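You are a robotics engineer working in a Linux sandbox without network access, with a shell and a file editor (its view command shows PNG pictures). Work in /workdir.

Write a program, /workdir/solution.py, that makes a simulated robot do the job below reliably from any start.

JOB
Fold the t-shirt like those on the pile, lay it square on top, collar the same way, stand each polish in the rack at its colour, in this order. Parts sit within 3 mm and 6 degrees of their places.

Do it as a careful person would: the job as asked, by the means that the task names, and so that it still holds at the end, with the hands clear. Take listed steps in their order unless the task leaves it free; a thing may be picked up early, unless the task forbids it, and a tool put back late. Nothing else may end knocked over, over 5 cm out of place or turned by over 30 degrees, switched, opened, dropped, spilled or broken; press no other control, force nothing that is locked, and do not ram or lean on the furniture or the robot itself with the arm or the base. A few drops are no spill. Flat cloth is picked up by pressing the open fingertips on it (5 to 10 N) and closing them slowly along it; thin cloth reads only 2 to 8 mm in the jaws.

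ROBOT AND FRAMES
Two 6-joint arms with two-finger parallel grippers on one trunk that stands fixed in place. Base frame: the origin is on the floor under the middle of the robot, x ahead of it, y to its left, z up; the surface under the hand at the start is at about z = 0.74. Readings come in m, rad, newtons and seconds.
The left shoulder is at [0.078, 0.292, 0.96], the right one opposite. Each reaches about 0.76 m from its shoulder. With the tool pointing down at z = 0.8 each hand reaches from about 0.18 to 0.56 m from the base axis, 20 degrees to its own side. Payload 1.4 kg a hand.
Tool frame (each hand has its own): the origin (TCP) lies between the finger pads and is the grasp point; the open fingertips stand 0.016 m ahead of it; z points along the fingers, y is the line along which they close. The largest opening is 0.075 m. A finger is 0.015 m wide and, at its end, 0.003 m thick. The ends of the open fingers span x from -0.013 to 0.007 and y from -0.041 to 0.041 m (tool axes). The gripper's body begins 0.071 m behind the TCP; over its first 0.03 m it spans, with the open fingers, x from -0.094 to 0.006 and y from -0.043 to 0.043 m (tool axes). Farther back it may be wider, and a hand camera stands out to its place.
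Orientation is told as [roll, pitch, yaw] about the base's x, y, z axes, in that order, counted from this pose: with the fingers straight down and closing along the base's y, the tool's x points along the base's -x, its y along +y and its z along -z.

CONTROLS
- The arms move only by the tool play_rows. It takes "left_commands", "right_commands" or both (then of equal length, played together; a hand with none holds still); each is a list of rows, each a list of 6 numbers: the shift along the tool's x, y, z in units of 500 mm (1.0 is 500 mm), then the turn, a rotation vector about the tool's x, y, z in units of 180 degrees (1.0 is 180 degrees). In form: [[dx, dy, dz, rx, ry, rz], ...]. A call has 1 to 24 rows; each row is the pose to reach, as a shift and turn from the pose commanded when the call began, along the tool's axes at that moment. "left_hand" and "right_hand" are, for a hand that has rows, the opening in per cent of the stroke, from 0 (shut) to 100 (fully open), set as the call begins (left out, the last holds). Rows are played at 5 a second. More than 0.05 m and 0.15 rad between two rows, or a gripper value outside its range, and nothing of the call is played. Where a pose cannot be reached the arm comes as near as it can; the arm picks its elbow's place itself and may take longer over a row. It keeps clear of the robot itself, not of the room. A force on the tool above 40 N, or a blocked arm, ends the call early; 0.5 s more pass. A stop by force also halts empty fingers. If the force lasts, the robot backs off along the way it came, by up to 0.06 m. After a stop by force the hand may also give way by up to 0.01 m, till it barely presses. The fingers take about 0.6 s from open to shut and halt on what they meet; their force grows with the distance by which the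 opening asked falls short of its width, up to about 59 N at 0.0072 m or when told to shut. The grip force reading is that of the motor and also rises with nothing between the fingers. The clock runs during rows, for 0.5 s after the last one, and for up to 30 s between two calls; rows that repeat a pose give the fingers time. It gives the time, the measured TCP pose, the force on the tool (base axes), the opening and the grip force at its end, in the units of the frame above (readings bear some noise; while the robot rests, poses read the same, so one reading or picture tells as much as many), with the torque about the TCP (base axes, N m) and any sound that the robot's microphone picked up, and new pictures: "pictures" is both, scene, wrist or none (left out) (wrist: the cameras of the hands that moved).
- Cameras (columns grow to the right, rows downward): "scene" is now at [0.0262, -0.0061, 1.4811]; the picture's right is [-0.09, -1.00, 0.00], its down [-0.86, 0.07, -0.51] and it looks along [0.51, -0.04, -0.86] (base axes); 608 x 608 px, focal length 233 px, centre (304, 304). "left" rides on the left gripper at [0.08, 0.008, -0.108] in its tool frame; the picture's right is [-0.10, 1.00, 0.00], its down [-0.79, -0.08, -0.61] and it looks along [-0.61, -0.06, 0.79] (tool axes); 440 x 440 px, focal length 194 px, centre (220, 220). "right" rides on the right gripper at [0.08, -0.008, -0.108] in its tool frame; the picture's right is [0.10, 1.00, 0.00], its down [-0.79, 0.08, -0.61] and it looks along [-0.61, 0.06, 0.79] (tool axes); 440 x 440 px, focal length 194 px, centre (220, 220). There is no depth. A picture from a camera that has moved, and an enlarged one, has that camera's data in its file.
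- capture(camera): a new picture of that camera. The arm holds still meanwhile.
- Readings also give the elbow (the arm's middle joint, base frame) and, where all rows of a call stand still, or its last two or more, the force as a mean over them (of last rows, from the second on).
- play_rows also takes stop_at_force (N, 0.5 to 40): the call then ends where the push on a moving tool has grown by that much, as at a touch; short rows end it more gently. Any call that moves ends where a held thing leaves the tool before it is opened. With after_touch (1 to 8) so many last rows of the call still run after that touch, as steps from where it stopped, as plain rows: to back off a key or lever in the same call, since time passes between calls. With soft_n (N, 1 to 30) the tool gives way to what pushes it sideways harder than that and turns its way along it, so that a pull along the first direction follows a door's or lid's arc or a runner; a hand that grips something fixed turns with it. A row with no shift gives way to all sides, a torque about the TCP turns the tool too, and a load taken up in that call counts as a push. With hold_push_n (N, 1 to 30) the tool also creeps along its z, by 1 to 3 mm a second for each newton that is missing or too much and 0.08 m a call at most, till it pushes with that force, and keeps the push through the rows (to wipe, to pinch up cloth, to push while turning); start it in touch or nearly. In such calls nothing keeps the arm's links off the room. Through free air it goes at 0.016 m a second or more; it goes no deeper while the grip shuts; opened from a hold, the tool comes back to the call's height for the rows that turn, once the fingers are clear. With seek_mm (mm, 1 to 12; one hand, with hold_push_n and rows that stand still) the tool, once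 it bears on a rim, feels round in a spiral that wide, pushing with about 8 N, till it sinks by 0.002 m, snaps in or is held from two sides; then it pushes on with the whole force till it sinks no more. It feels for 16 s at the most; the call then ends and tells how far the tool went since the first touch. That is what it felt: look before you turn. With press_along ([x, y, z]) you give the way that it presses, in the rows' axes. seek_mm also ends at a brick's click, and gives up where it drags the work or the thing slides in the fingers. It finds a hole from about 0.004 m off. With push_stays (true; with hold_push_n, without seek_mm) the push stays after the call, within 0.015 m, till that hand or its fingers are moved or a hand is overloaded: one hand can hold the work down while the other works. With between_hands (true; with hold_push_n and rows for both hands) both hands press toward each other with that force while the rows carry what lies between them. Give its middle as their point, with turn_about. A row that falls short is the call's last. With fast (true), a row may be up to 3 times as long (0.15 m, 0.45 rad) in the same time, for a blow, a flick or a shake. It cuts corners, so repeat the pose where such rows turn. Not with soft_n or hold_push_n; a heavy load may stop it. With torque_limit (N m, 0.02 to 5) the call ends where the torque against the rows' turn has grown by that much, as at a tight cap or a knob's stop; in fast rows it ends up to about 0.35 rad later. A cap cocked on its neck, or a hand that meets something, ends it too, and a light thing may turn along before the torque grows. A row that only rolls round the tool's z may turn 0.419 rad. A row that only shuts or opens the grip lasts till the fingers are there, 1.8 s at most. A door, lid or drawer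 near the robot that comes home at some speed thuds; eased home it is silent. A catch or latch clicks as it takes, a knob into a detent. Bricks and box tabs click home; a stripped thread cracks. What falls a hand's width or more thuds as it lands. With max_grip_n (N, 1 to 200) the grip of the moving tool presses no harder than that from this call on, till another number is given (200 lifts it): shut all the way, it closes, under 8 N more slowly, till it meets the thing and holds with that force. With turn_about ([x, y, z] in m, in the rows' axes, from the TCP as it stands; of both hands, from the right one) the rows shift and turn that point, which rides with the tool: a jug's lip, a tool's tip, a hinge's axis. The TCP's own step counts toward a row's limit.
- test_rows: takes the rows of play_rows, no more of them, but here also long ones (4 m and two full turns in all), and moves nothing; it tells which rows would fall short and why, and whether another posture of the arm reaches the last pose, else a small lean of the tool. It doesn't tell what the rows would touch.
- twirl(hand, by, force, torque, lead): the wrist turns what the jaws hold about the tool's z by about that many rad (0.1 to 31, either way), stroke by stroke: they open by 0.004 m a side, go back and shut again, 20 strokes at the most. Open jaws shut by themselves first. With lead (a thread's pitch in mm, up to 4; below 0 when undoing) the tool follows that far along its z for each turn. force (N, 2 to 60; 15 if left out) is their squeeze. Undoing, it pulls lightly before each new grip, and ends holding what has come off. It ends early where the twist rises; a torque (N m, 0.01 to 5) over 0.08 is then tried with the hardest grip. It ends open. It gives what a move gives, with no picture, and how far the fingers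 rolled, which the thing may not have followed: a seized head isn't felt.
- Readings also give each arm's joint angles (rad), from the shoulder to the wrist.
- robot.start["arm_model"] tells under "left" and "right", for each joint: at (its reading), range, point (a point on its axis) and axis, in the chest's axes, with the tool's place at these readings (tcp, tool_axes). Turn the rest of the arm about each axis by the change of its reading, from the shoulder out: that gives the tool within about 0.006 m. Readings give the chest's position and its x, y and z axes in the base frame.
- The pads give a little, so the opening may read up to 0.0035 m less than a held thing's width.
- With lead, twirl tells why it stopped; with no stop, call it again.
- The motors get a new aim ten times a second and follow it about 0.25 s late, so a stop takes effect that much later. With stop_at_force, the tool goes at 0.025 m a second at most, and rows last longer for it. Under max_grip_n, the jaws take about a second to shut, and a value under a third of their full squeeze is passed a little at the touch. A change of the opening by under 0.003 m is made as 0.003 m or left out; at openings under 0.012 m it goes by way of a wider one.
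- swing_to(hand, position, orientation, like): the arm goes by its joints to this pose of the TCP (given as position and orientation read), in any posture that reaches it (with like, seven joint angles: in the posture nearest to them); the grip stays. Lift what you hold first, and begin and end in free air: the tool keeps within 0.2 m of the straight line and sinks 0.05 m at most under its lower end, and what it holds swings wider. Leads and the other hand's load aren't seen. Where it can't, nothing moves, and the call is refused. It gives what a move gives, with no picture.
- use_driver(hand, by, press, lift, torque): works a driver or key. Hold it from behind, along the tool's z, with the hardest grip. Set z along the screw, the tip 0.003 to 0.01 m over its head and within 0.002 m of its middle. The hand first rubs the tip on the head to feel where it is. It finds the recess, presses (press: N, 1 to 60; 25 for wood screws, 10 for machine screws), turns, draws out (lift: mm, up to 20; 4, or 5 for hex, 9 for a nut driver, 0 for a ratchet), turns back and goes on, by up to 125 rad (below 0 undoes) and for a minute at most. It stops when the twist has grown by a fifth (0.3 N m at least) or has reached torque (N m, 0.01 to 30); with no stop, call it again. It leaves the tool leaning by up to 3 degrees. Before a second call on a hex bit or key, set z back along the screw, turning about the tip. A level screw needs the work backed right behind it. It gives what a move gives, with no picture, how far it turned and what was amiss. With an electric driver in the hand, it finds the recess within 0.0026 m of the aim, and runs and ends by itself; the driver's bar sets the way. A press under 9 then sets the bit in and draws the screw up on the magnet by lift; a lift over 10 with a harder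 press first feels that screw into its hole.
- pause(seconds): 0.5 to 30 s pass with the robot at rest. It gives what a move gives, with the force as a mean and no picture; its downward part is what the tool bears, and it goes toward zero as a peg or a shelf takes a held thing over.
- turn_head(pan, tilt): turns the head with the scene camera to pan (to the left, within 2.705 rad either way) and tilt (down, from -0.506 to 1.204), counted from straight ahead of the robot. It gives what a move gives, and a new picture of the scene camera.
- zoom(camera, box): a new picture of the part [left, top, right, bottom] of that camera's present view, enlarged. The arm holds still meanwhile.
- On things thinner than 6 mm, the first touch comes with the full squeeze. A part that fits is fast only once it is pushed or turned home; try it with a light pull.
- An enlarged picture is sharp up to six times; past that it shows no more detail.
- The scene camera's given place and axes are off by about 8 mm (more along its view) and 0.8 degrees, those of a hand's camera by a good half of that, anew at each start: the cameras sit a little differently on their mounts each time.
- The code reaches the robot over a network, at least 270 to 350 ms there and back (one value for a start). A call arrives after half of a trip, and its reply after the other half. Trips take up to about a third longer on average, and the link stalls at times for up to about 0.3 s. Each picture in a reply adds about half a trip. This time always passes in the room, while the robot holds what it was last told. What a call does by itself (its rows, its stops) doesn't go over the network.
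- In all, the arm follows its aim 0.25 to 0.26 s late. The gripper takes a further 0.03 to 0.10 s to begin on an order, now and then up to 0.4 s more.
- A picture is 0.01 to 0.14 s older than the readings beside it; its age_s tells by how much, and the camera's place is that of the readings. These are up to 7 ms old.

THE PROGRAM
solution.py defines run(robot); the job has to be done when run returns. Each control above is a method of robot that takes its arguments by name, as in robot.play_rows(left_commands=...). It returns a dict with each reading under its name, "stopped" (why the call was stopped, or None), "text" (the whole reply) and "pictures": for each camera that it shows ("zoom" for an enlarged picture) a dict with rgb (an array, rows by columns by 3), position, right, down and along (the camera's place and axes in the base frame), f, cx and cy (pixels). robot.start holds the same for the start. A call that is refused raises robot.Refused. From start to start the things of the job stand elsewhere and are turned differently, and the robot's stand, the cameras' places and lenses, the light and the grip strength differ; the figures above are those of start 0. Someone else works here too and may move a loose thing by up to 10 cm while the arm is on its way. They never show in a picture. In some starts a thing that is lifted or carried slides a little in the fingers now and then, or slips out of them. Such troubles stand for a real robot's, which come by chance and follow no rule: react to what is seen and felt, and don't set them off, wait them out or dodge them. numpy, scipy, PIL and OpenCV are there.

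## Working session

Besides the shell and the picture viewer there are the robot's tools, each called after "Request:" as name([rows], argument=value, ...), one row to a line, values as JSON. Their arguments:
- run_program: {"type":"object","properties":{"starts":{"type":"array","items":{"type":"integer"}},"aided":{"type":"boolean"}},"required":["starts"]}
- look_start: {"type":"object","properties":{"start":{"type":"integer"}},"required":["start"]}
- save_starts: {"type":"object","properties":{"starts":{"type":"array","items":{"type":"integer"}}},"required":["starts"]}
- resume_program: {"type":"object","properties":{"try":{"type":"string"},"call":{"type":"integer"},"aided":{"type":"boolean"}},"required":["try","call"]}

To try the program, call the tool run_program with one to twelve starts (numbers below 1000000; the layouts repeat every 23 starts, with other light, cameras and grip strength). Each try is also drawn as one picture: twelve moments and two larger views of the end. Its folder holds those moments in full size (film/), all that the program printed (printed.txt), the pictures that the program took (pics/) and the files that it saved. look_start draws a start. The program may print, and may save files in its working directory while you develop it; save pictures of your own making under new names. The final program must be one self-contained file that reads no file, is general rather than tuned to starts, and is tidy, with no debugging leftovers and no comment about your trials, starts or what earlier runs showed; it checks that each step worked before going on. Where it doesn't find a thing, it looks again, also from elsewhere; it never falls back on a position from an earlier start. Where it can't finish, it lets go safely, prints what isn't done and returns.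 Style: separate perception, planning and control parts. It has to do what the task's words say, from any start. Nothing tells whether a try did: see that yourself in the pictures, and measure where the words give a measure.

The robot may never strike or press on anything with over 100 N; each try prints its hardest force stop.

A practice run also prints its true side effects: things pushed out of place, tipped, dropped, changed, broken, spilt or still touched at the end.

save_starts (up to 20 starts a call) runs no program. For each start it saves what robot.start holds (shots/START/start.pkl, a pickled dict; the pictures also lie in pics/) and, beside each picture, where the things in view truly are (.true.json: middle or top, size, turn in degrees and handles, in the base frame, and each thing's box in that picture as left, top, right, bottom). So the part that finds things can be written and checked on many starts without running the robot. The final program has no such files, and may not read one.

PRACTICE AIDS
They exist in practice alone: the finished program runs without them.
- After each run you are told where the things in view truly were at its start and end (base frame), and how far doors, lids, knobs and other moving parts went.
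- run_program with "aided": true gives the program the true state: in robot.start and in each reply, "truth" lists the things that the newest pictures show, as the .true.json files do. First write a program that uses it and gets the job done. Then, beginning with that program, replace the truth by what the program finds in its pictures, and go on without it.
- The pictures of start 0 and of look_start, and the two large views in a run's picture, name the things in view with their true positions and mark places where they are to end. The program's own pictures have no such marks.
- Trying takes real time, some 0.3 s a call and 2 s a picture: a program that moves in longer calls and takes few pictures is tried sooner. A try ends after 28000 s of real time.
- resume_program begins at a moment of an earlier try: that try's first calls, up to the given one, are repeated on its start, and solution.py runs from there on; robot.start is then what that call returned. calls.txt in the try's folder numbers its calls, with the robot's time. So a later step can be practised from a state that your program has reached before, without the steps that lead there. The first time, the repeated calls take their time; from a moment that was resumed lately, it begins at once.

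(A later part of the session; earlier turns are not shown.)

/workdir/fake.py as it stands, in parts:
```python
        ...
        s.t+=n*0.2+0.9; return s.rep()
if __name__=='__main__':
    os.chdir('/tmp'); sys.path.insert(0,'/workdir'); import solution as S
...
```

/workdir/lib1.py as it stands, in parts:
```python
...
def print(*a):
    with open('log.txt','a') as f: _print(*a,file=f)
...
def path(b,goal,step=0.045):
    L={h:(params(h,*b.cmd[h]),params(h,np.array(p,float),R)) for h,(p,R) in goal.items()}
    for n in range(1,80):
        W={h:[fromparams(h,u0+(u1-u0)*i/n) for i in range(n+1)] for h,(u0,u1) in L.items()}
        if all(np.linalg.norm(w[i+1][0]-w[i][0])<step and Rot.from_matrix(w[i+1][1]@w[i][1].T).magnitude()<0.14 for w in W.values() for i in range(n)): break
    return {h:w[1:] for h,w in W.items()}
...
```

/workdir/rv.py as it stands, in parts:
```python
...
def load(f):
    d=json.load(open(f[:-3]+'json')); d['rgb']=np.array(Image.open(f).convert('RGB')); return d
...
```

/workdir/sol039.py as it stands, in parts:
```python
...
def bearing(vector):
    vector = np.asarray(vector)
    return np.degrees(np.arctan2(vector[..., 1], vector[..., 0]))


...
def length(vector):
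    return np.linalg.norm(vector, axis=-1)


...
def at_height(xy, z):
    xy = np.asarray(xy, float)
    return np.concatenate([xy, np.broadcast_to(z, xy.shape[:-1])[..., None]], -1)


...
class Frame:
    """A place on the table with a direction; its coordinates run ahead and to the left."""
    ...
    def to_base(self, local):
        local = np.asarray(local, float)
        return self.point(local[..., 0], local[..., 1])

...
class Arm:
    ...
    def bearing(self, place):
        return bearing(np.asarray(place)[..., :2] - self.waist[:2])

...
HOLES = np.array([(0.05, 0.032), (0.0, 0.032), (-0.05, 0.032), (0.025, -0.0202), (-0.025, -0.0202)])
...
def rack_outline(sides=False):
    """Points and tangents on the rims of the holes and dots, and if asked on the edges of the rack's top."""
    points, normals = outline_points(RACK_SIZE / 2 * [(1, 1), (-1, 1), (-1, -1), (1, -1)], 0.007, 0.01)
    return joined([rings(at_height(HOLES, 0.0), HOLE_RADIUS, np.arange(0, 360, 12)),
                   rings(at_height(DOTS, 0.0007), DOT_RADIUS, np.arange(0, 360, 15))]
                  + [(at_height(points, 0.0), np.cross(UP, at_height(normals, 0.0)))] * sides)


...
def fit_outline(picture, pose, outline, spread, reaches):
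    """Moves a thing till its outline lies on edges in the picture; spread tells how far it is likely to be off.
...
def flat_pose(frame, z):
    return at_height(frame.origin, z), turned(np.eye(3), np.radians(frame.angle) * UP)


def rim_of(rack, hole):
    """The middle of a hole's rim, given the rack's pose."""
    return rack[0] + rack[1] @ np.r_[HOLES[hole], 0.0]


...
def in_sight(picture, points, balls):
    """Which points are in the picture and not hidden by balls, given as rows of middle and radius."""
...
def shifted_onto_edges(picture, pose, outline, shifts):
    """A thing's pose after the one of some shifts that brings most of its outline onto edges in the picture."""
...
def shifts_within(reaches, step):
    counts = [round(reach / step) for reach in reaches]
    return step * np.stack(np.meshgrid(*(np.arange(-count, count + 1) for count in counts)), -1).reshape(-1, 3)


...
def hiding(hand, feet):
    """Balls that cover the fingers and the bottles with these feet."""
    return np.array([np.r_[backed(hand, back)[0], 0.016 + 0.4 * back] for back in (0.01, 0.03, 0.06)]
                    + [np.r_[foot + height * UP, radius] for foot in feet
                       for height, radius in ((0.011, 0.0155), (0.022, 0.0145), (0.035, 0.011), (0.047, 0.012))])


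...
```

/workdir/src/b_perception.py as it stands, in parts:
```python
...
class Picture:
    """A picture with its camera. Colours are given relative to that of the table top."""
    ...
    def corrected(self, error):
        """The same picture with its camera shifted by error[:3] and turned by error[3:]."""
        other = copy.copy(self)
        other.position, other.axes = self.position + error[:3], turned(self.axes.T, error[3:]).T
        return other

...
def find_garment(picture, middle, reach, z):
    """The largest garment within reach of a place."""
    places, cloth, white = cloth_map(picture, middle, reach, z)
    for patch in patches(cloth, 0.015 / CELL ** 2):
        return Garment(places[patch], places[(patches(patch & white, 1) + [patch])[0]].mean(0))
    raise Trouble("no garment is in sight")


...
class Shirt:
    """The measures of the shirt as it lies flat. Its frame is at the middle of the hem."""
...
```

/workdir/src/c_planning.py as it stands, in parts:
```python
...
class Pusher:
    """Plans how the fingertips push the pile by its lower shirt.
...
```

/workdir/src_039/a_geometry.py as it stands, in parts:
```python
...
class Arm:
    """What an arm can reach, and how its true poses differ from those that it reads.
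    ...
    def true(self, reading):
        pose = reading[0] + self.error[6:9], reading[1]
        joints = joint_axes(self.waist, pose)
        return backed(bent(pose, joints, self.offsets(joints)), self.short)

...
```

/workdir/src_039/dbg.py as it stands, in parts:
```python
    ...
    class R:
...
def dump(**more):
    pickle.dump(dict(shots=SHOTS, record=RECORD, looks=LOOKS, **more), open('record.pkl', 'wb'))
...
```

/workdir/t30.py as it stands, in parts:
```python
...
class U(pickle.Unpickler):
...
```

```bash
cd /workdir && sed -n 296,345p runs/043_start4020/log.txt | cut -c1-220; cat src/d_control.py; grep SLACK runs/042*/log.txt
```

```text
 370.5 shove:1374 r6 p [ 0.412 -0.368  0.746] err [-1  6 -1] rot [1 0 1] F [-8  2  3] gap 0.0 42 
SHORT [ 0.6 -5.8  0.8] 0.1
 372.5 shove:1374 r6 p [ 0.448 -0.411  0.746] err [ 2  6 -1] rot [1 0 0] F [-10   1   1] gap 0.0 41 
SHORT [-1.5 -5.8  0.6] 0.3
 373.7 shove:1374 r2 p [ 0.457 -0.427  0.747] err [2 6 0] rot [ 1 -1  1] F [-7  3  1] gap 0.0 42 
SHORT [-1.6 -5.9 -0.6] 0.4
 374.8 shove:1383 r1 p [ 0.459 -0.43   0.746] err [2 7 0] rot [ 1 -1  0] F [-7  2  2] gap 0.0 42 
 376.3 push:1624 r3 p [ 0.454 -0.4    0.753] err [ 1 -1 -2] rot [0 0 0] F [ 6 -1 -2] gap 0.0 42 
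REACHED 10 10
 378.4 go:1342 r6 p [ 0.453 -0.399  0.866] err [ 0  1 -5] rot [0 1 0] F [-8 -1 -2] gap 0.0 41 
 380.8 go:1342 r8 p [ 0.417 -0.482  0.931] err [ 0  1 -3] rot [0 1 0] F [ 3  1 -2] gap 0.0 41 
 381.9 view_pile:1602 r1 p [ 0.417 -0.481  0.931] err [ 0  2 -3] rot [0 1 0] F [2 1 0] gap 0.0 42 
   truth [0.413, -0.533, 0.771] -5.0
   truth [0.415, -0.537, 0.75] -5.0
   rel {'c': [-3, 8, 11], 'corners': [[-116, -71, 31], [-116, 105, 15], [114, 115, 4], [117, -96, -5]], 'neck': [117, 14, 7], 'top': 42, 'open': 0.28}
PILE F(0.4117,-0.5323,-5.2) expected F(0.4224,-0.5405,4.4) 0.9944410920143127
PLAN 0.274 0.374 0.481 9 -3.0 -4 -0.047 [ 0.4273 -0.5349  1.1827]
 389.0 go:1342 r24 p [ 0.256 -0.558  0.861] err [1 0 0] rot [0 0 0] F [ 2 -2  1] gap 0.0 41 
 391.7 go:1342 r9 p [ 0.248 -0.563  0.771] err [0 0 1] rot [0 0 0] F [ 0 -2  3] gap 0.0 41 
 393.1 push:1620 r3 p [ 0.249 -0.564  0.753] err [1 0 1] rot [0 0 0] F [0 0 2] gap 0.0 42 
 394.6 shove:1374 r3 p [ 0.282 -0.568  0.753] err [1 0 1] rot [0 0 0] F [-1  1  1] gap 0.0 42 
SHORT [-0.5  0.2 -5.5] 4.6
 397.8 shove:1374 r2 p [ 0.29  -0.577  0.749] err [-12   8   0] rot [ 0  0 -4] F [-1  0  0] gap 0.0 42 
 399.3 push:1624 r3 p [ 0.25  -0.561  0.753] err [ 1  2 -2] rot [1 0 0] F [ 2 -3 -2] gap 0.0 42 
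REACHED 0 2
 401.3 go:1342 r6 p [ 0.249 -0.561  0.867] err [ 0  2 -3] rot [0 0 0] F [ 0  0 -4] gap 0.0 42 
 406.9 go:1342 r24 p [ 0.391 -0.48   0.926] err [-1  1 -1] rot [0 0 0] F [-5  1 -2] gap 0.0 42 
 408.4 go:1342 r3 p [ 0.406 -0.468  0.934] err [0 1 0] rot [ 0 -1  0] F [-4  1 -1] gap 0.0 41 
 409.4 view_pile:1602 r1 p [ 0.406 -0.468  0.934] err [0 1 0] rot [ 0 -1  0] F [-2  0 -1] gap 0.0 42 
   truth [0.414, -0.534, 0.771] -4.0
   truth [0.417, -0.536, 0.75] -4.0
   rel {'c': [-2, 9, 11], 'corners': [[-116, -70, 31], [-115, 107, 15], [116, -96, -5], [116, 115, 4]], 'neck': [117, 14, 7], 'top': 42, 'open': 0.28}
PILE F(0.4143,-0.5308,-4.4) expected F(0.4117,-0.5323,-5.2) 0.9952082633972168
PLAN 0.203 0.359 0.469 9 270.0 -1 -0.04 [ 0.4138 -0.546   2.7332]
 414.3 go:1342 r12 p [ 0.386 -0.39   0.767] err [1 1 1] rot [0 0 0] F [2 2 1] gap 74.9 0 
 415.8 push:1620 r3 p [ 0.386 -0.389  0.749] err [1 1 1] rot [0 0 0] F [ 1 -1  0] gap 74.9 0 
 417.3 shove:1374 r3 p [ 0.383 -0.421  0.748] err [1 2 0] rot [0 0 0] F [1 1 1] gap 74.9 0 
SHORT [-0.5 -2.4 -2.4] 2.0
 418.7 shove:1374 r2 p [ 0.369 -0.438  0.744] err [ 1  6 -2] rot [1 0 0] F [ 6  2 -3] gap 74.9 0 
SHORT [-0.4 -5.4  2. ] 0.4
 419.7 shove:1383 r1 p [ 0.367 -0.441  0.744] err [ 1  6 -3] rot [1 0 1] F [ 2  2 -1] gap 74.9 1 
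 421.1 push:1624 r3 p [ 0.366 -0.409  0.751] err [-1  1 -2] rot [0 0 0] F [-1 -2 -1] gap 74.9 0 
REACHED 2 2
 423.2 go:1342 r6 p [ 0.365 -0.409  0.866] err [-3  1 -4] rot [0 0 0] F [ 0  0 -2] gap 74.9 0 
 425.7 go:1342 r7 p [ 0.41  -0.486  0.934] err [1 3 0] rot [0 0 1] F [ 0 -1  0] gap 74.9 0 
 426.7 view_pile:1602 r1 p [ 0.41  -0.486  0.934] err [0 2 0] rot [0 0 0] F [-2  0  0] gap 74.9 0 
   truth [0.414, -0.542, 0.771] 0.0
   truth [0.416, -0.542, 0.75] -1.0
   rel {'c': [-3, 7, 11], 'corners': [[-118, 102, 17], [-117, -72, 31], [115, 114, 5], [116, -98, -5]], 'neck': [117, 13, 7], 'top': 42, 'open': 0.28}
PILE F(0.4126,-0.5426,-0.2) expected F(0.4138,-0.5460,2.7) 0.9961643815040588


# ======================================================================================
# Control
# ======================================================================================
LONGEST_ROW, WIDEST_ROW, ROWS_A_CALL = 0.046, 0.14, 24


class Arms:
    """Moves the hands through true poses and keeps track of what they were last told."""

    def __init__(self, robot):
        self.robot, self.reply = robot, robot.start
        self.models = {hand: Arm(hand) for hand in HANDS}
        self.told = {hand: self.reading(hand) for hand in HANDS}
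        self.colours = {}

    def reading(self, hand):
        axes = Rotation.from_euler("xyz", self.reply[hand + "_orientation"]).as_matrix() @ TOOL_DOWN
        return np.array(self.reply[hand + "_position"]) + TIP * axes[:, 2], axes

    def pose(self, hand):
        return self.models[hand].true(self.reading(hand))

    def aim(self, hand):
        return self.models[hand].true(self.told[hand])

    def gap(self, hand):
        return self.reply[hand + "_finger_gap"]

    def squeeze(self, hand):
        return self.reply[hand + "_finger_force"]

    def rows(self, hand, readings):
        start, frame = backed(self.told[hand], TIP)
        return [np.r_[frame.T @ (backed(reading, TIP)[0] - start) / 0.5,
                      Rotation.from_matrix(frame.T @ reading[1]).as_rotvec() / np.pi].tolist() for reading in readings]

    def play(self, readings, opening=None, **options):
        """One call, with one row for each pose as the arms read it. Tells whether it ran to its end."""
        for hand in readings:
            options[hand + "_commands"] = self.rows(hand, readings[hand])
            if opening is not None:
                options[hand + "_hand"] = float(np.clip(100 * opening / FULL_OPENING, 0, 100))
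        self.reply = self.robot.play_rows(**options)
        done = not self.reply["stopped"] and "out of reach" not in self.reply["text"]
        if not done:
            self.reply = self.robot.pause(seconds=1.0)
        for hand in readings:
            self.told[hand] = readings[hand][-1] if done else self.reading(hand)
        return done

    def between(self, way, step):
        """Fills in a way of poses for one hand or two, so that no row is too long."""
        rows = {hand: [self.told[hand]] for hand in way}
        for poses in zip(*way.values()):
            goals = {hand: self.models[hand].reading(pose) for hand, pose in zip(way, poses)}
            legs = {hand: (goals[hand][0] - rows[hand][-1][0], turn_between(rows[hand][-1][1], goals[hand][1]))
                    for hand in way}
            count = int(np.ceil(max(1e-6, *(max(length(shift) / step, length(turn) / WIDEST_ROW,
                                                (length(shift) + TIP * length(turn)) / 0.0495)
                                            for shift, turn in legs.values()))))
            for hand, (shift, turn) in legs.items():
                place, axes = rows[hand][-1]
                rows[hand] += [(place + shift * i / count, turned(axes, turn * i / count)) for i in range(1, count + 1)]
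        return {hand: rows[hand][1:] for hand in way}

    def follow(self, way, step=LONGEST_ROW, opening=None, pictures=None, **options):
        """Goes straight from pose to pose. Tells whether it got to the last one."""
        rows = self.between(way, step)
        count = len(next(iter(rows.values())))
        for first in range(0, count, ROWS_A_CALL):
            if pictures and first + ROWS_A_CALL >= count:
                options["pictures"] = pictures
            part = {hand: rows[hand][first:first + ROWS_A_CALL] for hand in rows}
            if not self.play(part, opening if first == 0 else None, **options):
                return False
        return True

    def swing(self, starts, goals):
        """The way from starts to goals on which the arms turn about their upright axes. It begins and ends gently."""
        waists = {hand: self.models[hand].waist for hand in goals}
        ends = {hand: (posture(waists[hand], *starts[hand]), posture(waists[hand], *goals[hand])) for hand in goals}

        def way(shares):
            return {hand: [pose_of(waists[hand], start + (end - start) * share) for share in shares]
                    for hand, (start, end) in ends.items()}

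        pace = max(max(length(a[0] - b[0]) / LONGEST_ROW, length(turn_between(a[1], b[1])) / WIDEST_ROW)
                   for poses in way(np.linspace(0, 1, 9)).values() for a, b in zip(poses, poses[1:]))
        rising = np.minimum(np.arange(1, int(8.5 * pace) + 5), 4)
        speeds = np.minimum(rising, rising[::-1])
        return way(speeds.cumsum() / speeds.sum())

    def travel(self, *legs, opening=None):
        """Swings through free air to one set of poses after the other; if two hands get stuck, one at a time."""
        def go(legs):
            starts = {hand: self.aim(hand) for hand in legs[0]}
            ways = [self.swing(*pair) for pair in zip([starts, *legs], legs)]
            return self.follow({hand: sum((way[hand] for way in ways), []) for hand in starts}, opening=opening)

        for _ in range(3):
            if go(legs):
                return
            for hand in legs[0]:
                go([{hand: legs[0][hand]}])
        raise Trouble("an arm could not get to where it was sent")

    def stay(self, hands, rows=1, opening=None, **options):
        return self.play({hand: [self.told[hand]] * rows for hand in hands}, opening, **options)

    def settle(self, hand, pose):
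        """Goes slowly to a pose. Gives by how much it had to aim sideways of it for the soft arm to get there."""
        self.follow({hand: [pose] * 3}, 0.006)
        off = (pose[0] - self.pose(hand)[0]) * (1, 1, 0)
        if not 0.0015 < length(off) < 0.008:
            return np.zeros(3)
        self.follow({hand: [(pose[0] + off, pose[1])] * 3})
        return off

    def press(self, poses, force):
        """Brings the fingertips down on whatever lies at poses and bears on it with force (N)."""
        bearing_down = {hand: [self.models[hand].pressing(pose, -force * UP)] * 4 for hand, pose in poses.items()}
        self.follow({hand: [raised(pose, 0.005), raised(pose, -0.006)] + bearing_down[hand]
                     for hand, pose in poses.items()}, step=0.02)

    def shove(self, hand, poses, lift):
        """Pushes through poses a few at a time, and varies the lift of its aim so that the fingertips keep their
        height. Gives the last pose that it got to: it stops where they catch on the table or climb on the load."""
        for last in [*range(0, len(poses) - 1, 3), len(poses) - 1]:
            part = poses[max(0, (last - 1) // 3 * 3 + 1):last + 1]
            if not self.follow({hand: [raised(pose, lift) for pose in part]}, 0.017):
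                return max(0, last - 2)
            short = poses[last][0] - self.pose(hand)[0]
            log('SHORT', (1000 * short).round(1), round(1000 * lift, 1))  #DBG
            if short[2] < -0.008:
                return last
            lift = np.clip(lift + short[2] * (0.7 if short[2] < 0 else 0.2), -0.008, 0.008)
        onward = normalised((poses[-1][0] - poses[-2][0]) * (1, 1, 0))
        if short @ onward > 0.004:
            self.follow({hand: [raised((poses[-1][0] + min(short @ onward, 0.015) * onward, poses[-1][1]), lift)]})
        return last

    def level_with(self, hand, height):
        """The pose straight over or under the hand at a height over the table."""
        place, axes = self.aim(hand)
        return self.models[hand].nearest(at_height(place[:2], TABLE + height), axes, 0.49)

    def rise(self, hands, height):
        self.travel({hand: self.level_with(hand, height) for hand in hands})

    def look(self, hand, pose=None):
        """A picture from the hand's camera, taken at a pose or where the hand is."""
        if pose:
            self.travel({hand: pose})
        self.stay([hand], pictures="wrist")
        return self.view(hand, self.reply["pictures"][hand])

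    def close_up(self, hand, point, reach):
        """An enlarged picture from the hand's camera of what is within reach of a point."""
        view = self.view(hand, self.reply["pictures"][hand])
        half = int(np.clip(view.focal * reach / length(point - view.position), 30, 220))
        column, row = np.clip(view.pixels(point), half, view.rgb.shape[0] - half).astype(int).tolist()
        reply = self.robot.zoom(camera=hand, box=[column - half, row - half, column + half, row + half])
        return self.view(hand, reply["pictures"]["zoom"])

    def view(self, hand, data):
        picture = Picture(data, self.colours[hand])
        return picture.corrected(self.models[hand].camera_error(self.reading(hand), picture.position))

    def park(self, *hands):
        self.travel({hand: self.models[hand].nearest(*PARKED[hand]) for hand in hands})

    def withdraw(self):
        """Sets down whatever the hands hold, lets go of it and takes them out of the way."""
        holding = [hand for hand in HANDS if self.squeeze(hand) > 5 and self.gap(hand) > 0.0008]
        if holding:
            with contextlib.suppress(Trouble, self.robot.Refused):
                self.follow({hand: [self.level_with(hand, 0.036)] for hand in holding}, 0.015)
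            self.stay(holding, 3, opening=0.028)
        for hand in HANDS:
            with contextlib.suppress(Trouble, self.robot.Refused):
                self.rise([hand], max(0.17, self.pose(hand)[0][2] - TABLE))
                self.park(hand)


class Head:
    """Takes pictures of the table with the head camera."""
    DIRECTIONS = ((-0.15, 1.05), (0.2, 0.95), (-0.5, 0.95))

    def __init__(self, robot):
        self.robot = robot
        self.colour = self.error = self.whole = None

    def face_table(self):
        self.turn(*self.DIRECTIONS[0])

    def turn(self, pan, tilt):
        data = self.robot.turn_head(pan=pan, tilt=tilt)["pictures"]["scene"]
        self.colour = table_colour(data)
        self.error = head_camera_error(Picture(data, self.colour))
        self.whole = Picture(data, self.colour).corrected(self.error)

    def look(self, middle, reach):
        """An enlarged picture of the table within reach of a place."""
        pixels = self.whole.pixels(at_height(np.asarray(middle) + reach * unit(np.arange(0, 360, 30)), TABLE + 0.02))
        size = self.whole.rgb.shape[0]
        half = int(min(np.ptp(pixels, axis=0).max(), size) / 2)
        column, row = np.clip((pixels.min(0) + pixels.max(0)) / 2, half, size - half).astype(int).tolist()
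        reply = self.robot.zoom(camera="scene", box=[column - half, row - half, column + half, row + half])
        return Picture(reply["pictures"]["zoom"], self.colour).corrected(self.error)

    def looks(self, middle, reach):
        """Pictures of a place with the head turned this way and that, for as long as they are asked for."""
        yield self.look(middle, reach)
        for direction in self.DIRECTIONS[::-1]:
            self.turn(*direction)
            yield self.look(middle, reach + 0.04)grep: runs/042*/log.txt: No such file or directory
```

```bash
cd /workdir && cat > t60.py <<'E'
import numpy as np,importlib
from t30 import U
from scipy.spatial.transform import Rotation
S=importlib.import_module('solution')
r=U(open('runs/043_start4020/record.pkl','rb')).load()
for tag,cmd,err,rep in r['record']:
    if 391<rep['clock']<400:
        arm=S.Arm('right',err['right']); p,R=arm.true(cmd['right'])
        print(tag,rep['clock'],p.round(3),'x',R[:,0].round(2),'z',R[:,2].round(2),'lens',(p+R@S.LENS).round(3),rep['right_joint angles'],rep['right_elbow'])
        print('   body',[(p+R@np.array(b)).round(3).tolist() for b in S.Pusher.BULGES[1:]])
l=r['looks'][0]; p=S.Picture(l[1],l[2]).corrected(l[3]); sh=S.Shirt(p,S.find_garment(p,(0.5,-0.14),(0.36,0.4),S.CLOTH_TOP)); print(sh.frame)
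E
python3 t60.py; grep -n -B1 -A8 "^def at_plate" src/a_geometry.py; tail -12 runs/043_start4020/printed.txt; ls runs/043_start4020/film
```

```text
go:1342 391.7 [ 0.248 -0.563  0.77 ] x [ 0.21  0.93 -0.3 ] z [ 0.43 -0.37 -0.83] lens [ 0.212 -0.444  0.849] [-1.208, 0.248, 0.0, 2.604, -0.305, 1.302, 0.579] [0.0901, -0.379, 1.2159]
   body [[0.15, -0.605, 0.859], [0.224, -0.609, 0.899], [0.168, -0.527, 0.833], [0.242, -0.531, 0.874]]
push:1620 393.1 [ 0.248 -0.563  0.752] x [ 0.21  0.93 -0.3 ] z [ 0.43 -0.37 -0.83] lens [ 0.212 -0.444  0.831] [-1.206, 0.339, 0.0, 2.611, -0.401, 1.302, 0.583] [0.0981, -0.4011, 1.2093]
   body [[0.15, -0.605, 0.841], [0.224, -0.609, 0.881], [0.168, -0.527, 0.815], [0.242, -0.531, 0.856]]
shove:1374 394.6 [ 0.281 -0.568  0.752] x [ 0.21  0.93 -0.3 ] z [ 0.43 -0.37 -0.83] lens [ 0.245 -0.448  0.831] [-1.1, 0.377, 0.0, 2.546, -0.4, 1.36, 0.677] [0.113, -0.405, 1.2052]
   body [[0.183, -0.609, 0.841], [0.257, -0.613, 0.881], [0.201, -0.531, 0.815], [0.274, -0.535, 0.856]]
shove:1374 397.8 [ 0.301 -0.585  0.748] x [ 0.11  0.95 -0.3 ] z [ 0.47 -0.32 -0.83] lens [ 0.252 -0.47   0.827] [-1.094, 0.428, 0.0, 2.477, -0.368, 1.344, 0.637] [0.1189, -0.4149, 1.2001]
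   body [[0.208, -0.637, 0.837], [0.282, -0.633, 0.877], [0.218, -0.557, 0.812], [0.291, -0.553, 0.852]]
push:1624 399.3 [ 0.248 -0.563  0.756] x [ 0.21  0.93 -0.3 ] z [ 0.43 -0.37 -0.83] lens [ 0.212 -0.444  0.834] [-1.204, 0.335, 0.0, 2.604, -0.379, 1.302, 0.586] [0.0979, -0.4001, 1.2089]
   body [[0.15, -0.605, 0.844], [0.224, -0.609, 0.884], [0.168, -0.527, 0.819], [0.242, -0.531, 0.859]]
F(0.2135,-0.1402,-0.0)
123-
124:def at_plate(x, y, z):
125-    """Whether a hand camera would meet the plate that the robot's arms stand on."""
126-    return (x < 0.21) & (abs(y) < 0.49) & (z < 0.92)
127-
128-
129-def posture(waist, place, axes):
130-    """Swing, reach and height of the wrist, and lean, side tilt and roll of the tool (rad)."""
131-    x, z = axes[..., 0], axes[..., 2]
132-    wrist = place - axes @ HAND - waist
Done: getting ready.
Done: making room for the shirt.
Done: folding the shirt onto the pile.
Done: leaving the pile in its place.
Done: standing the polishes in the rack.
00_0s.png
01_27s.png
02_57s.png
03_84s.png
04_108s.png
05_140s.png
06_195s.png
07_255s.png
08_320s.png
09_414s.png
10_518s.png
11_617s.png
```

View /workdir/runs/043_start4020/film.png

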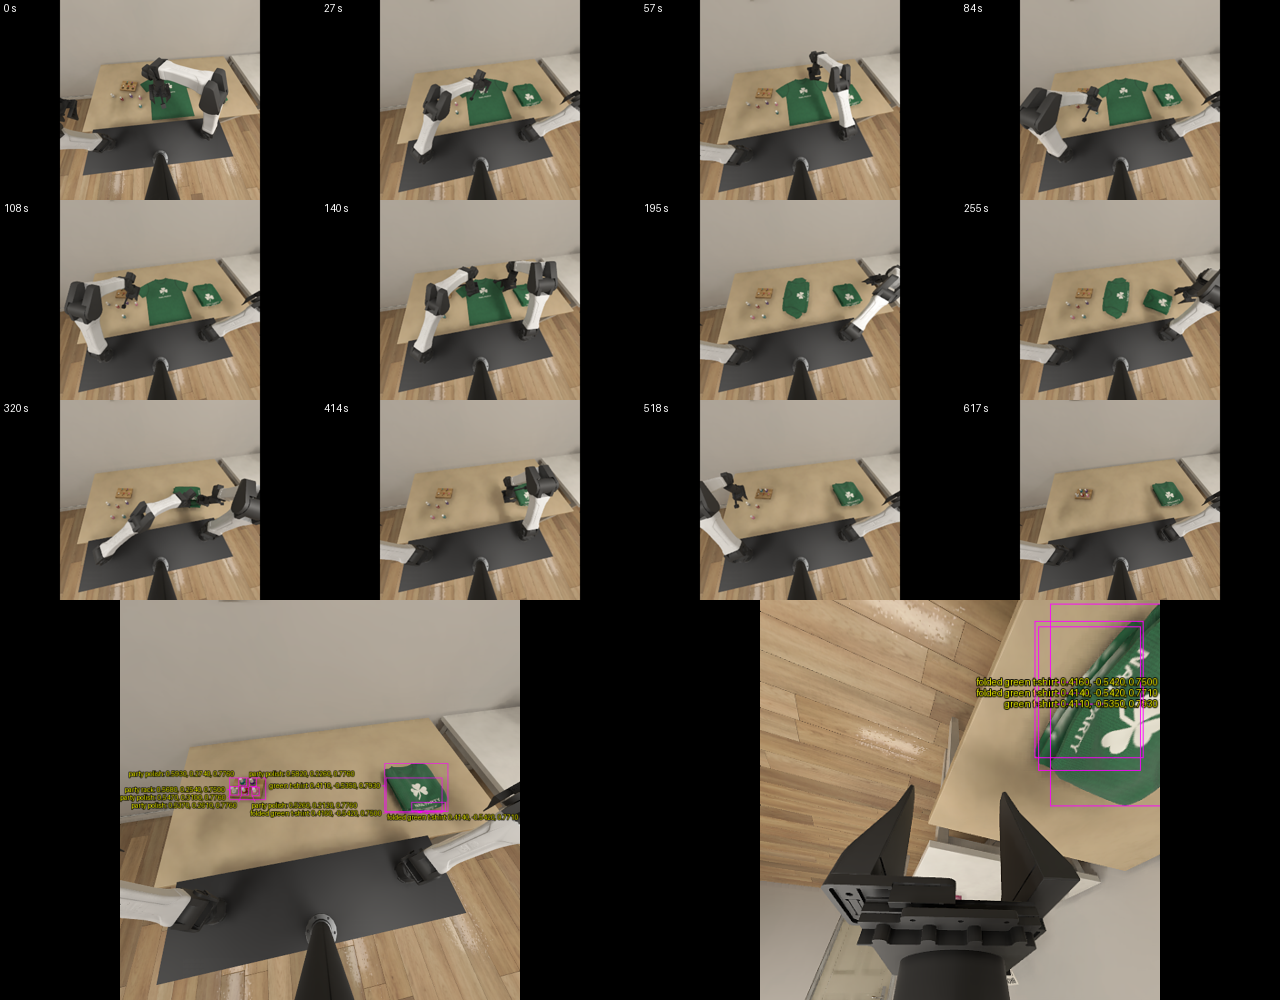

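```bash
cd /workdir && cat > t61.py <<'E'
import sys,glob,os,numpy as np,importlib,cv2,pickle
from t30 import U
out=[]
for d in sorted(glob.glob('runs/03[4-8]_*')+glob.glob('runs/043_*')):
    if not os.path.exists(d+'/record.pkl'): continue
    r=U(open(d+'/record.pkl','rb')).load()
    L=[{k:v for k,v in s.items() if k!='close'} for s in r['shots'] if s['tag']=='see' and 'rack_pose' in s]
    looks=[l for l in r['looks'] if l[0] in('looks','views')]
    out.append((d,L)); print(d,len(L),bool(L and L[0].get('truth')),[round(1000*(s['rack_pose'][0][2]-0.76),1) for s in L],[int(s['hole']) for s in L])
pickle.dump(out,open('sights.pkl','wb'))
E
python3 t61.py; cat t55.py | head -40
```

```text
runs/034_start12 5 True [np.float64(-0.9), np.float64(-1.0), np.float64(-0.3), np.float64(-1.3), np.float64(-0.7)] [0, 1, 2, 3, 4]
runs/034_start13 5 True [np.float64(0.3), np.float64(1.5), np.float64(1.0), np.float64(0.4), np.float64(1.3)] [0, 2, 1, 3, 4]
runs/034_start15 5 True [np.float64(-3.0), np.float64(-3.4), np.float64(-3.2), np.float64(-3.8), np.float64(-3.9)] [0, 2, 1, 3, 4]
runs/034_start16 5 True [np.float64(3.1), np.float64(2.4), np.float64(3.0), np.float64(3.2), np.float64(2.9)] [0, 1, 2, 3, 4]
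runs/034_start18 6 True [np.float64(-3.0), np.float64(-2.8), np.float64(-3.2), np.float64(-2.2), np.float64(-1.5), np.float64(-1.4)] [3, 4, 0, 1, 1, 2]
runs/034_start19 5 True [np.float64(0.5), np.float64(1.3), np.float64(0.6), np.float64(1.7), np.float64(0.3)] [3, 0, 4, 1, 2]
runs/034_start2 5 True [np.float64(1.4), np.float64(1.1), np.float64(0.5), np.float64(0.9), np.float64(2.5)] [4, 3, 2, 1, 0]
runs/034_start20 5 True [np.float64(-1.4), np.float64(-0.3), np.float64(-0.1), np.float64(1.4), np.float64(1.5)] [2, 4, 1, 3, 0]
runs/034_start22 5 True [np.float64(0.6), np.float64(0.8), np.float64(-0.9), np.float64(-1.5), np.float64(-1.5)] [3, 4, 0, 1, 2]
runs/034_start3 5 True [np.float64(-1.1), np.float64(-1.8), np.float64(-2.5), np.float64(-2.2), np.float64(-3.2)] [0, 1, 2, 3, 4]
runs/034_start5 5 True [np.float64(-4.0), np.float64(-2.6), np.float64(-2.8), np.float64(-2.6), np.float64(-0.9)] [4, 3, 2, 1, 0]
runs/034_start6 5 True [np.float64(0.1), np.float64(-0.8), np.float64(-1.2), np.float64(-0.9), np.float64(-1.4)] [0, 3, 1, 4, 2]
runs/035_start0 0 False [] []
runs/035_start10 0 False [] []
runs/035_start13 0 False [] []
runs/035_start14 0 False [] []
runs/035_start17 0 False [] []
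runs/035_start18 0 False [] []
runs/035_start2 0 False [] []
runs/035_start21 0 False [] []
runs/035_start3 0 False [] []
runs/035_start4 0 False [] []
runs/035_start5 0 False [] []
runs/035_start9 0 False [] []
runs/036_start3000 5 False [np.float64(-3.0), np.float64(-3.0), np.float64(-3.0), np.float64(-3.3), np.float64(-2.7)] [0, 1, 2, 3, 4]
runs/036_start3001 5 False [np.float64(-0.5), np.float64(-0.9), np.float64(-0.3), np.float64(-0.7), np.float64(0.6)] [0, 1, 3, 2, 4]
runs/036_start3002 6 False [np.float64(-1.5), np.float64(-1.1), np.float64(-0.8), np.float64(-0.9), np.float64(-1.1), np.float64(-0.8)] [0, 1, 2, 3, 4, 4]
runs/036_start3003 5 False [np.float64(0.9), np.float64(1.3), np.float64(1.1), np.float64(1.1), np.float64(1.2)] [0, 2, 1, 3, 4]
runs/036_start3004 6 False [np.float64(2.2), np.float64(2.7), np.float64(3.0), np.float64(4.2), np.float64(6.2), np.float64(4.8)] [3, 4, 0, 1, 2, 2]
runs/036_start3005 5 False [np.float64(-2.2), np.float64(-2.3), np.float64(-2.2), np.float64(-2.3), np.float64(-2.5)] [0, 2, 1, 3, 4]
runs/036_start3006 6 False [np.float64(2.1), np.float64(1.4), np.float64(1.2), np.float64(2.0), np.float64(2.6), np.float64(1.4)] [0, 1, 2, 3, 3, 4]
runs/036_start3007 5 False [np.float64(-2.7), np.float64(-1.9), np.float64(-1.6), np.float64(-1.2), np.float64(-1.5)] [0, 1, 3, 2, 4]
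runs/036_start3008 5 False [np.float64(-1.9), np.float64(-1.6), np.float64(-1.7), np.float64(-1.2), np.float64(-0.3)] [3, 4, 0, 1, 2]
runs/036_start3009 6 False [np.float64(-1.4), np.float64(-1.4), np.float64(-0.9), np.float64(0.3), np.float64(0.2), np.float64(0.6)] [3, 0, 4, 1, 2, 2]
runs/036_start3010 5 False [np.float64(-2.0), np.float64(-1.5), np.float64(-1.3), np.float64(-1.1), np.float64(-0.7)] [2, 4, 1, 3, 0]
runs/036_start3011 5 False [np.float64(0.1), np.float64(1.3), np.float64(1.9), np.float64(0.6), np.float64(1.8)] [0, 1, 3, 2, 4]
runs/037_start3012 5 False [np.float64(0.0), np.float64(1.2), np.float64(0.4), np.float64(1.2), np.float64(1.4)] [3, 4, 0, 1, 2]
runs/037_start3013 7 False [np.float64(-4.9), np.float64(-4.4), np.float64(-4.3), np.float64(-4.2), np.float64(-4.1), np.float64(-3.8), np.float64(-3.8)] [0, 1, 3, 2, 4, 4, 4]
runs/037_start3014 5 False [np.float64(2.2), np.float64(2.1), np.float64(2.1), np.float64(2.2), np.float64(2.4)] [2, 1, 0, 4, 3]
runs/037_start3015 5 False [np.float64(0.7), np.float64(0.7), np.float64(0.2), np.float64(1.5), np.float64(0.9)] [4, 3, 2, 1, 0]
runs/037_start3016 7 False [np.float64(-4.1), np.float64(-4.5), np.float64(-4.4), np.float64(-3.7), np.float64(-3.9), np.float64(-3.7), np.float64(-3.1)] [0, 0, 0, 1, 2, 3, 4]
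runs/037_start3017 5 False [np.float64(1.0), np.float64(0.9), np.float64(0.9), np.float64(0.1), np.float64(-0.3)] [2, 0, 1, 3, 4]
runs/037_start3018 6 False [np.float64(-4.1), np.float64(-4.0), np.float64(-3.6), np.float64(-3.0), np.float64(-2.8), np.float64(-2.8)] [4, 4, 3, 2, 1, 0]
runs/037_start3019 5 False [np.float64(-2.0), np.float64(-0.8), np.float64(-0.2), np.float64(0.3), np.float64(1.9)] [0, 3, 1, 4, 2]
runs/037_start3020 5 False [np.float64(-1.2), np.float64(-0.9), np.float64(-0.8), np.float64(-0.6), np.float64(-0.5)] [2, 1, 0, 4, 3]
runs/037_start3021 9 False [np.float64(1.2), np.float64(0.4), np.float64(0.4), np.float64(2.3), np.float64(3.2), np.float64(3.7), np.float64(2.0), np.float64(2.9), np.float64(2.3)] [4, 2, 3, 1, 0, 0, 0, 0, 0]
runs/037_start3022 5 False [np.float64(0.1), np.float64(-0.4), np.float64(-0.3), np.float64(0.4), np.float64(0.2)] [2, 1, 0, 4, 3]
runs/037_start3023 5 False [np.float64(-2.6), np.float64(-2.5), np.float64(-2.3), np.float64(-3.9), np.float64(-3.5)] [0, 1, 2, 3, 4]
runs/038_start3024 6 False [np.float64(-2.0), np.float64(-1.8), np.float64(-1.8), np.float64(-2.2), np.float64(-1.8), np.float64(-0.8)] [0, 1, 3, 2, 4, 4]
runs/038_start3025 6 False [np.float64(-0.2), np.float64(-0.2), np.float64(-0.7), np.float64(-0.6), np.float64(-0.7), np.float64(-0.8)] [0, 1, 2, 3, 4, 4]
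runs/038_start3026 4 False [np.float64(1.6), np.float64(2.5), np.float64(3.3), np.float64(2.5)] [2, 1, 3, 4]
runs/038_start3027 6 False [np.float64(0.2), np.float64(-0.4), np.float64(1.0), np.float64(1.0), np.float64(3.0), np.float64(2.2)] [3, 4, 0, 1, 2, 2]
runs/038_start3028 5 False [np.float64(-3.4), np.float64(-3.0), np.float64(-3.2), np.float64(-3.4), np.float64(-3.8)] [0, 2, 1, 3, 4]
runs/038_start3029 5 False [np.float64(1.4), np.float64(0.9), np.float64(1.3), np.float64(1.7), np.float64(0.8)] [0, 1, 2, 3, 4]
runs/038_start3030 5 False [np.float64(-4.0), np.float64(-3.4), np.float64(-2.8), np.float64(-3.3), np.float64(-3.5)] [0, 1, 3, 2, 4]
runs/038_start3031 5 False [np.float64(-3.7), np.float64(-3.8), np.float64(-4.5), np.float64(-3.7), np.float64(-3.8)] [3, 4, 0, 1, 2]
runs/038_start3032 5 False [np.float64(-2.1), np.float64(-1.5), np.float64(-2.2), np.float64(-2.0), np.float64(-2.9)] [3, 0, 4, 1, 2]
runs/038_start3033 5 False [np.float64(-0.7), np.float64(-1.0), np.float64(-1.0), np.float64(-1.8), np.float64(-1.2)] [2, 4, 1, 3, 0]
runs/038_start3034 5 False [np.float64(0.3), np.float64(0.4), np.float64(1.1), np.float64(-0.6), np.float64(0.0)] [0, 1, 3, 2, 4]
runs/038_start3035 5 False [np.float64(-2.0), np.float64(-0.8), np.float64(-1.4), np.float64(-1.4), np.float64(-0.9)] [3, 4, 0, 1, 2]
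runs/043_start4014 5 True [np.float64(-1.2), np.float64(-1.3), np.float64(-1.5), np.float64(-1.6), np.float64(-1.4)] [0, 1, 2, 3, 4]
runs/043_start4015 5 True [np.float64(-0.9), np.float64(1.0), np.float64(-0.2), np.float64(-1.0), np.float64(0.2)] [0, 2, 1, 3, 4]
runs/043_start4016 8 True [np.float64(0.6), np.float64(0.7), np.float64(1.7), np.float64(2.1), np.float64(3.5), np.float64(3.4), np.float64(3.3), np.float64(3.7)] [3, 4, 0, 1, 2, 2, 2, 2]
runs/043_start4017 5 True [np.float64(-3.3), np.float64(-3.7), np.float64(-3.6), np.float64(-3.7), np.float64(-3.8)] [0, 2, 1, 3, 4]
runs/043_start4018 6 True [np.float64(-2.0), np.float64(-0.8), np.float64(-1.7), np.float64(-2.0), np.float64(-1.8), np.float64(-2.1)] [0, 1, 2, 3, 3, 4]
runs/043_start4019 5 True [np.float64(-4.5), np.float64(-3.0), np.float64(-3.2), np.float64(-3.4), np.float64(-1.6)] [0, 1, 3, 2, 4]
runs/043_start4020 5 True [np.float64(-2.4), np.float64(-2.2), np.float64(-3.3), np.float64(-2.3), np.float64(-3.1)] [3, 4, 0, 1, 2]
runs/043_start4021 5 True [np.float64(-0.9), np.float64(-0.3), np.float64(-0.5), np.float64(0.1), np.float64(-0.6)] [3, 0, 4, 1, 2]
runs/043_start4022 5 True [np.float64(-1.6), np.float64(-1.2), np.float64(-1.0), np.float64(-0.4), np.float64(0.3)] [2, 4, 1, 3, 0]
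runs/043_start4023 5 True [np.float64(-0.2), np.float64(-0.6), np.float64(-0.2), np.float64(-1.0), np.float64(1.3)] [0, 1, 3, 2, 4]
runs/043_start4024 5 True [np.float64(-1.1), np.float64(-0.1), np.float64(-1.8), np.float64(-1.0), np.float64(-0.6)] [3, 4, 0, 1, 2]
runs/043_start4030 5 True [np.float64(-3.3), np.float64(-2.4), np.float64(-1.0), np.float64(-0.9), np.float64(0.0)] [4, 3, 2, 1, 0]
import sys,glob,numpy as np,importlib
from t30 import U
S=importlib.import_module('solution'); O=importlib.import_module('sol038')
n=0;lo=[]
for d in sorted(glob.glob('runs/03[6-8]_*')):
    r=U(open(d+'/record.pkl','rb')).load()
    for k,l in enumerate(r['looks']):
        if l[0]!='looks': continue
        p=S.Picture(l[1],l[2]).corrected(l[3])
        c=p.on_level(np.array(p.rgb.shape[:2])/2.,0.74)
        if c[1]<0.1: continue
        f=S.find_bottles(p); g=O.find_bottles(p); n+=1
        a={tuple(b[0][:2].round(3)):b[2] for b in f}; b={tuple(b[0][:2].round(3)):b[2] for b in g}
        lost=[(k2,round(float(v),2)) for k2,v in b.items() if not any(np.hypot(k2[0]-q[0],k2[1]-q[1])<0.005 for q in a)]
        lost=[x for x in lost if x[0][1]>-0.04 and x[0][0]>0.17]
        if len(f)!=5 or lost: print(d[5:],k,' '.join(f'({b[0][0]:.2f},{b[0][1]:.2f}){b[2]:.2f}' for b in f),'LOST',lost)
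        else: lo.append(f[-1][2])
print(n,np.sort(lo)[:20].round(2))
```

```bash
cd /workdir && cat > t62.py <<'E'
import sys,numpy as np,importlib,pickle
from multiprocessing import Pool
S=importlib.import_module('sol039')
D=[x for x in pickle.load(open('sights.pkl','rb')) if x[1]]
def fit(picture,pose,balls,rise,taken,var):
    def outline(pose):
        points,tangents=S.rack_outline(sides=True)
        seen=S.in_sight(picture,pose[0]+points@pose[1].T,balls)
        if var>=1:
            for h in taken: seen&=S.length(points[:,:2]-S.HOLES[h])>S.HOLE_RADIUS+0.001
        return points[seen],tangents[seen]
    if len(outline(pose)[0])<30: return pose,0.0
    pose=S.shifted_onto_edges(picture,pose,outline(pose),S.shifts_within((0.016,0.016,rise if var<2 or rise>0.002 else 0),0.0015))
    spread=np.array([0.003,0.003,rise/2,0.02,0.02,0.02])
    if var>=3: spread[3:5]=0.008
    return S.fit_outline(picture,pose,outline(pose),spread,(0.003,0.002,0.0012))
def one(a):
    (d,L),var=a; levels=[];out=[];taken=[]
    for i,s in enumerate(L):
        p=S.Picture(s['picture'],150.); h=int(s['hole'])
        taken=[int(x['hole']) for x in L[:i] if x['hole']!=h]
        rp=s['rack_pose']; fr=S.Frame(rp[0][:2]+(0.002,0.003),S.bearing(rp[1][:,0])+0.7)
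        guess=S.flat_pose(fr,np.median(levels or [S.RACK_TOP]))
        feet=[s['first'][0]]+[S.at_height(fr.to_base(S.HOLES[k]),0.75) for k in set(taken)]
        r,share=fit(p,guess,S.hiding(s['tool'],feet),0.0015 if levels else 0.0075,set(taken),var)
        if share>0.7: levels.append(r[0][2])
        rim=S.rim_of(r,h); out.append((len(set(taken)),rim[2],share,*rim[:2],*np.degrees(r[1][:2,2])))
    return np.array(out)
if __name__=='__main__':
  R={}
  with Pool(2) as P:
    for var in map(int,sys.argv[1:]):
        R[var]=res=P.map(one,[(x,var) for x in D])
        for n in range(5):
            dz=np.concatenate([1000*(o[o[:,0]==n,1]-o[0,1]) for o in res]); sh=np.concatenate([o[o[:,0]==n,2] for o in res]); tl=np.concatenate([o[o[:,0]==n,5:] for o in res])
            print(var,n,'dz mean %.2f std %.2f max %.1f min %.1f'%(dz.mean(),dz.std(),dz.max(),dz.min()),'share %.2f min %.2f'%(sh.mean(),sh.min()),'tilt',tl.mean(0).round(2),tl.std(0).round(2))
        for (d,L),o in zip(D,res):
            if d[-4:] in('4016','3004','3021','3027','3019'): print('  ',d,(1000*(o[:,1]-0.76)).round(1),(1000*(o[:,3]-R[min(R)][[x[0] for x in D].index(d)][:,3])).round(1))
E
time python3 t62.py 0 1 2 3
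```

```text
0 0 dz mean -0.01 std 0.07 max 0.2 min -0.4 share 0.90 min 0.82 tilt [-0.22  0.09] [0.4  0.39]
0 1 dz mean 0.10 std 0.64 max 1.6 min -1.6 share 0.88 min 0.80 tilt [-0.22  0.  ] [0.37 0.43]
0 2 dz mean 0.07 std 0.75 max 1.6 min -1.6 share 0.85 min 0.71 tilt [-0.15 -0.02] [0.44 0.45]
0 3 dz mean 0.14 std 0.93 max 2.5 min -2.1 share 0.80 min 0.65 tilt [-0.05 -0.07] [0.63 0.53]
0 4 dz mean 0.42 std 1.55 max 4.7 min -2.7 share 0.75 min 0.55 tilt [-0.14  0.02] [0.53 0.74]
   runs/036_start3004 [2.5 2.8 3.1 4.1 7.  6.2] [0. 0. 0. 0. 0. 0.]
   runs/037_start3019 [-0.8 -0.8  0.8 -0.1  1.8] [0. 0. 0. 0. 0.]
   runs/037_start3021 [1.4 1.1 0.1 1.6 0.5 0.2 3.7 3.5 0.9] [0. 0. 0. 0. 0. 0. 0. 0. 0.]
   runs/038_start3027 [ 0.4 -0.1  0.8  0.9  2.2  2.4] [0. 0. 0. 0. 0. 0.]
   runs/043_start4016 [0.7 0.9 1.4 2.  4.1 2.  3.8 3.8] [0. 0. 0. 0. 0. 0. 0. 0.]
1 0 dz mean -0.01 std 0.07 max 0.2 min -0.4 share 0.90 min 0.82 tilt [-0.22  0.09] [0.4  0.39]
1 1 dz mean 0.09 std 0.63 max 1.6 min -1.6 share 0.88 min 0.80 tilt [-0.18 -0.01] [0.37 0.42]
1 2 dz mean 0.04 std 0.74 max 1.5 min -1.7 share 0.87 min 0.71 tilt [-0.07 -0.02] [0.46 0.44]
1 3 dz mean 0.10 std 0.90 max 2.4 min -2.0 share 0.84 min 0.71 tilt [-0.05 -0.02] [0.76 0.53]
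1 4 dz mean 0.53 std 1.48 max 4.2 min -2.7 share 0.82 min 0.66 tilt [-0.05  0.05] [0.65 0.82]
   runs/036_start3004 [2.5 2.8 3.1 3.7 6.6 6. ] [ 0.  -0.   0.   0.3  0.3  0.1]
   runs/037_start3019 [-0.8 -0.8  0.5 -0.1  1.7] [ 0. -0.  0.  0. -0.]
   runs/037_start3021 [1.4 1.  0.  1.  0.4 2.9 3.5 3.  1.8] [ 0.  -0.  -0.   0.3  0.1 -2.3  0.   0.2 -0.1]
   runs/038_start3027 [ 0.4 -0.1  0.8  0.6  1.3  2. ] [ 0.  -0.   0.   0.2  0.8  0.3]
   runs/043_start4016 [0.7 0.9 1.4 1.6 3.3 1.8 3.8 4. ] [ 0.  -0.   0.   0.   0.7  0.1  0.1 -0.1]
2 0 dz mean -0.01 std 0.07 max 0.2 min -0.4 share 0.90 min 0.82 tilt [-0.22  0.09] [0.4  0.39]
2 1 dz mean 0.07 std 0.63 max 1.5 min -1.6 share 0.88 min 0.79 tilt [-0.19 -0.01] [0.37 0.42]
2 2 dz mean 0.04 std 0.73 max 1.5 min -1.6 share 0.87 min 0.72 tilt [-0.07 -0.01] [0.45 0.44]
2 3 dz mean 0.10 std 0.89 max 2.4 min -1.9 share 0.84 min 0.70 tilt [-0.  0.] [0.7 0.5]
2 4 dz mean 0.36 std 1.32 max 3.4 min -2.6 share 0.83 min 0.65 tilt [-0.1   0.09] [0.68 0.79]
   runs/036_start3004 [2.5 2.7 3.  3.6 5.9 3.8] [0.  0.1 0.1 0.4 1.1 2.4]
   runs/037_start3019 [-0.8 -0.8  0.5 -0.1  1.7] [ 0. -0.  0.  0. -0.]
   runs/037_start3021 [ 1.4  1.  -0.1  1.4  1.4  2.6  1.6  0.9  0.4] [ 0.  -0.   0.  -0.  -0.5 -2.1  1.6  1.1  0.2]
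   runs/038_start3027 [ 0.4 -0.2  0.7  0.6  1.8  1.8] [0.  0.1 0.1 0.2 0.1 0.5]
   runs/043_start4016 [0.7 0.9 1.4 1.7 2.7 3.3 3.3 3.1] [ 0.  -0.   0.1  0.2  1.3 -1.4  0.4  0.6]
3 0 dz mean -0.01 std 0.07 max 0.1 min -0.4 share 0.90 min 0.81 tilt [-0.2   0.09] [0.38 0.37]
3 1 dz mean 0.07 std 0.62 max 1.5 min -1.6 share 0.88 min 0.80 tilt [-0.18 -0.01] [0.34 0.4 ]
3 2 dz mean 0.03 std 0.72 max 1.5 min -1.6 share 0.86 min 0.72 tilt [-0.07 -0.01] [0.37 0.4 ]
3 3 dz mean 0.06 std 0.88 max 2.4 min -1.9 share 0.84 min 0.70 tilt [-0.    0.03] [0.42 0.42]
3 4 dz mean 0.30 std 1.28 max 3.6 min -2.6 share 0.82 min 0.64 tilt [-0.01  0.11] [0.32 0.53]
   runs/036_start3004 [2.5 2.7 3.  3.7 5.5 4.1] [0.  0.  0.1 0.3 1.5 2.1]
   runs/037_start3019 [-0.9 -0.7  0.3 -0.1  1. ] [ 0.  -0.1  0.1 -0.   0.2]
   runs/037_start3021 [ 1.4  1.  -0.1  1.3  1.2  0.9  1.1  1.5  1.8] [-0.  -0.   0.  -0.  -0.3 -1.3  1.9  0.8 -0.7]
   runs/038_start3027 [ 0.4 -0.2  0.7  0.6  1.6  2.2] [-0.   0.   0.1  0.2  1.   0.1]
   runs/043_start4016 [0.8 0.9 1.4 1.7 2.8 3.3 3.2 2.6] [-0.  -0.   0.1  0.2  1.2 -1.5  0.6  1.5]
real	1m12.821s
user	2m5.670s
sys	0m8.421s
```

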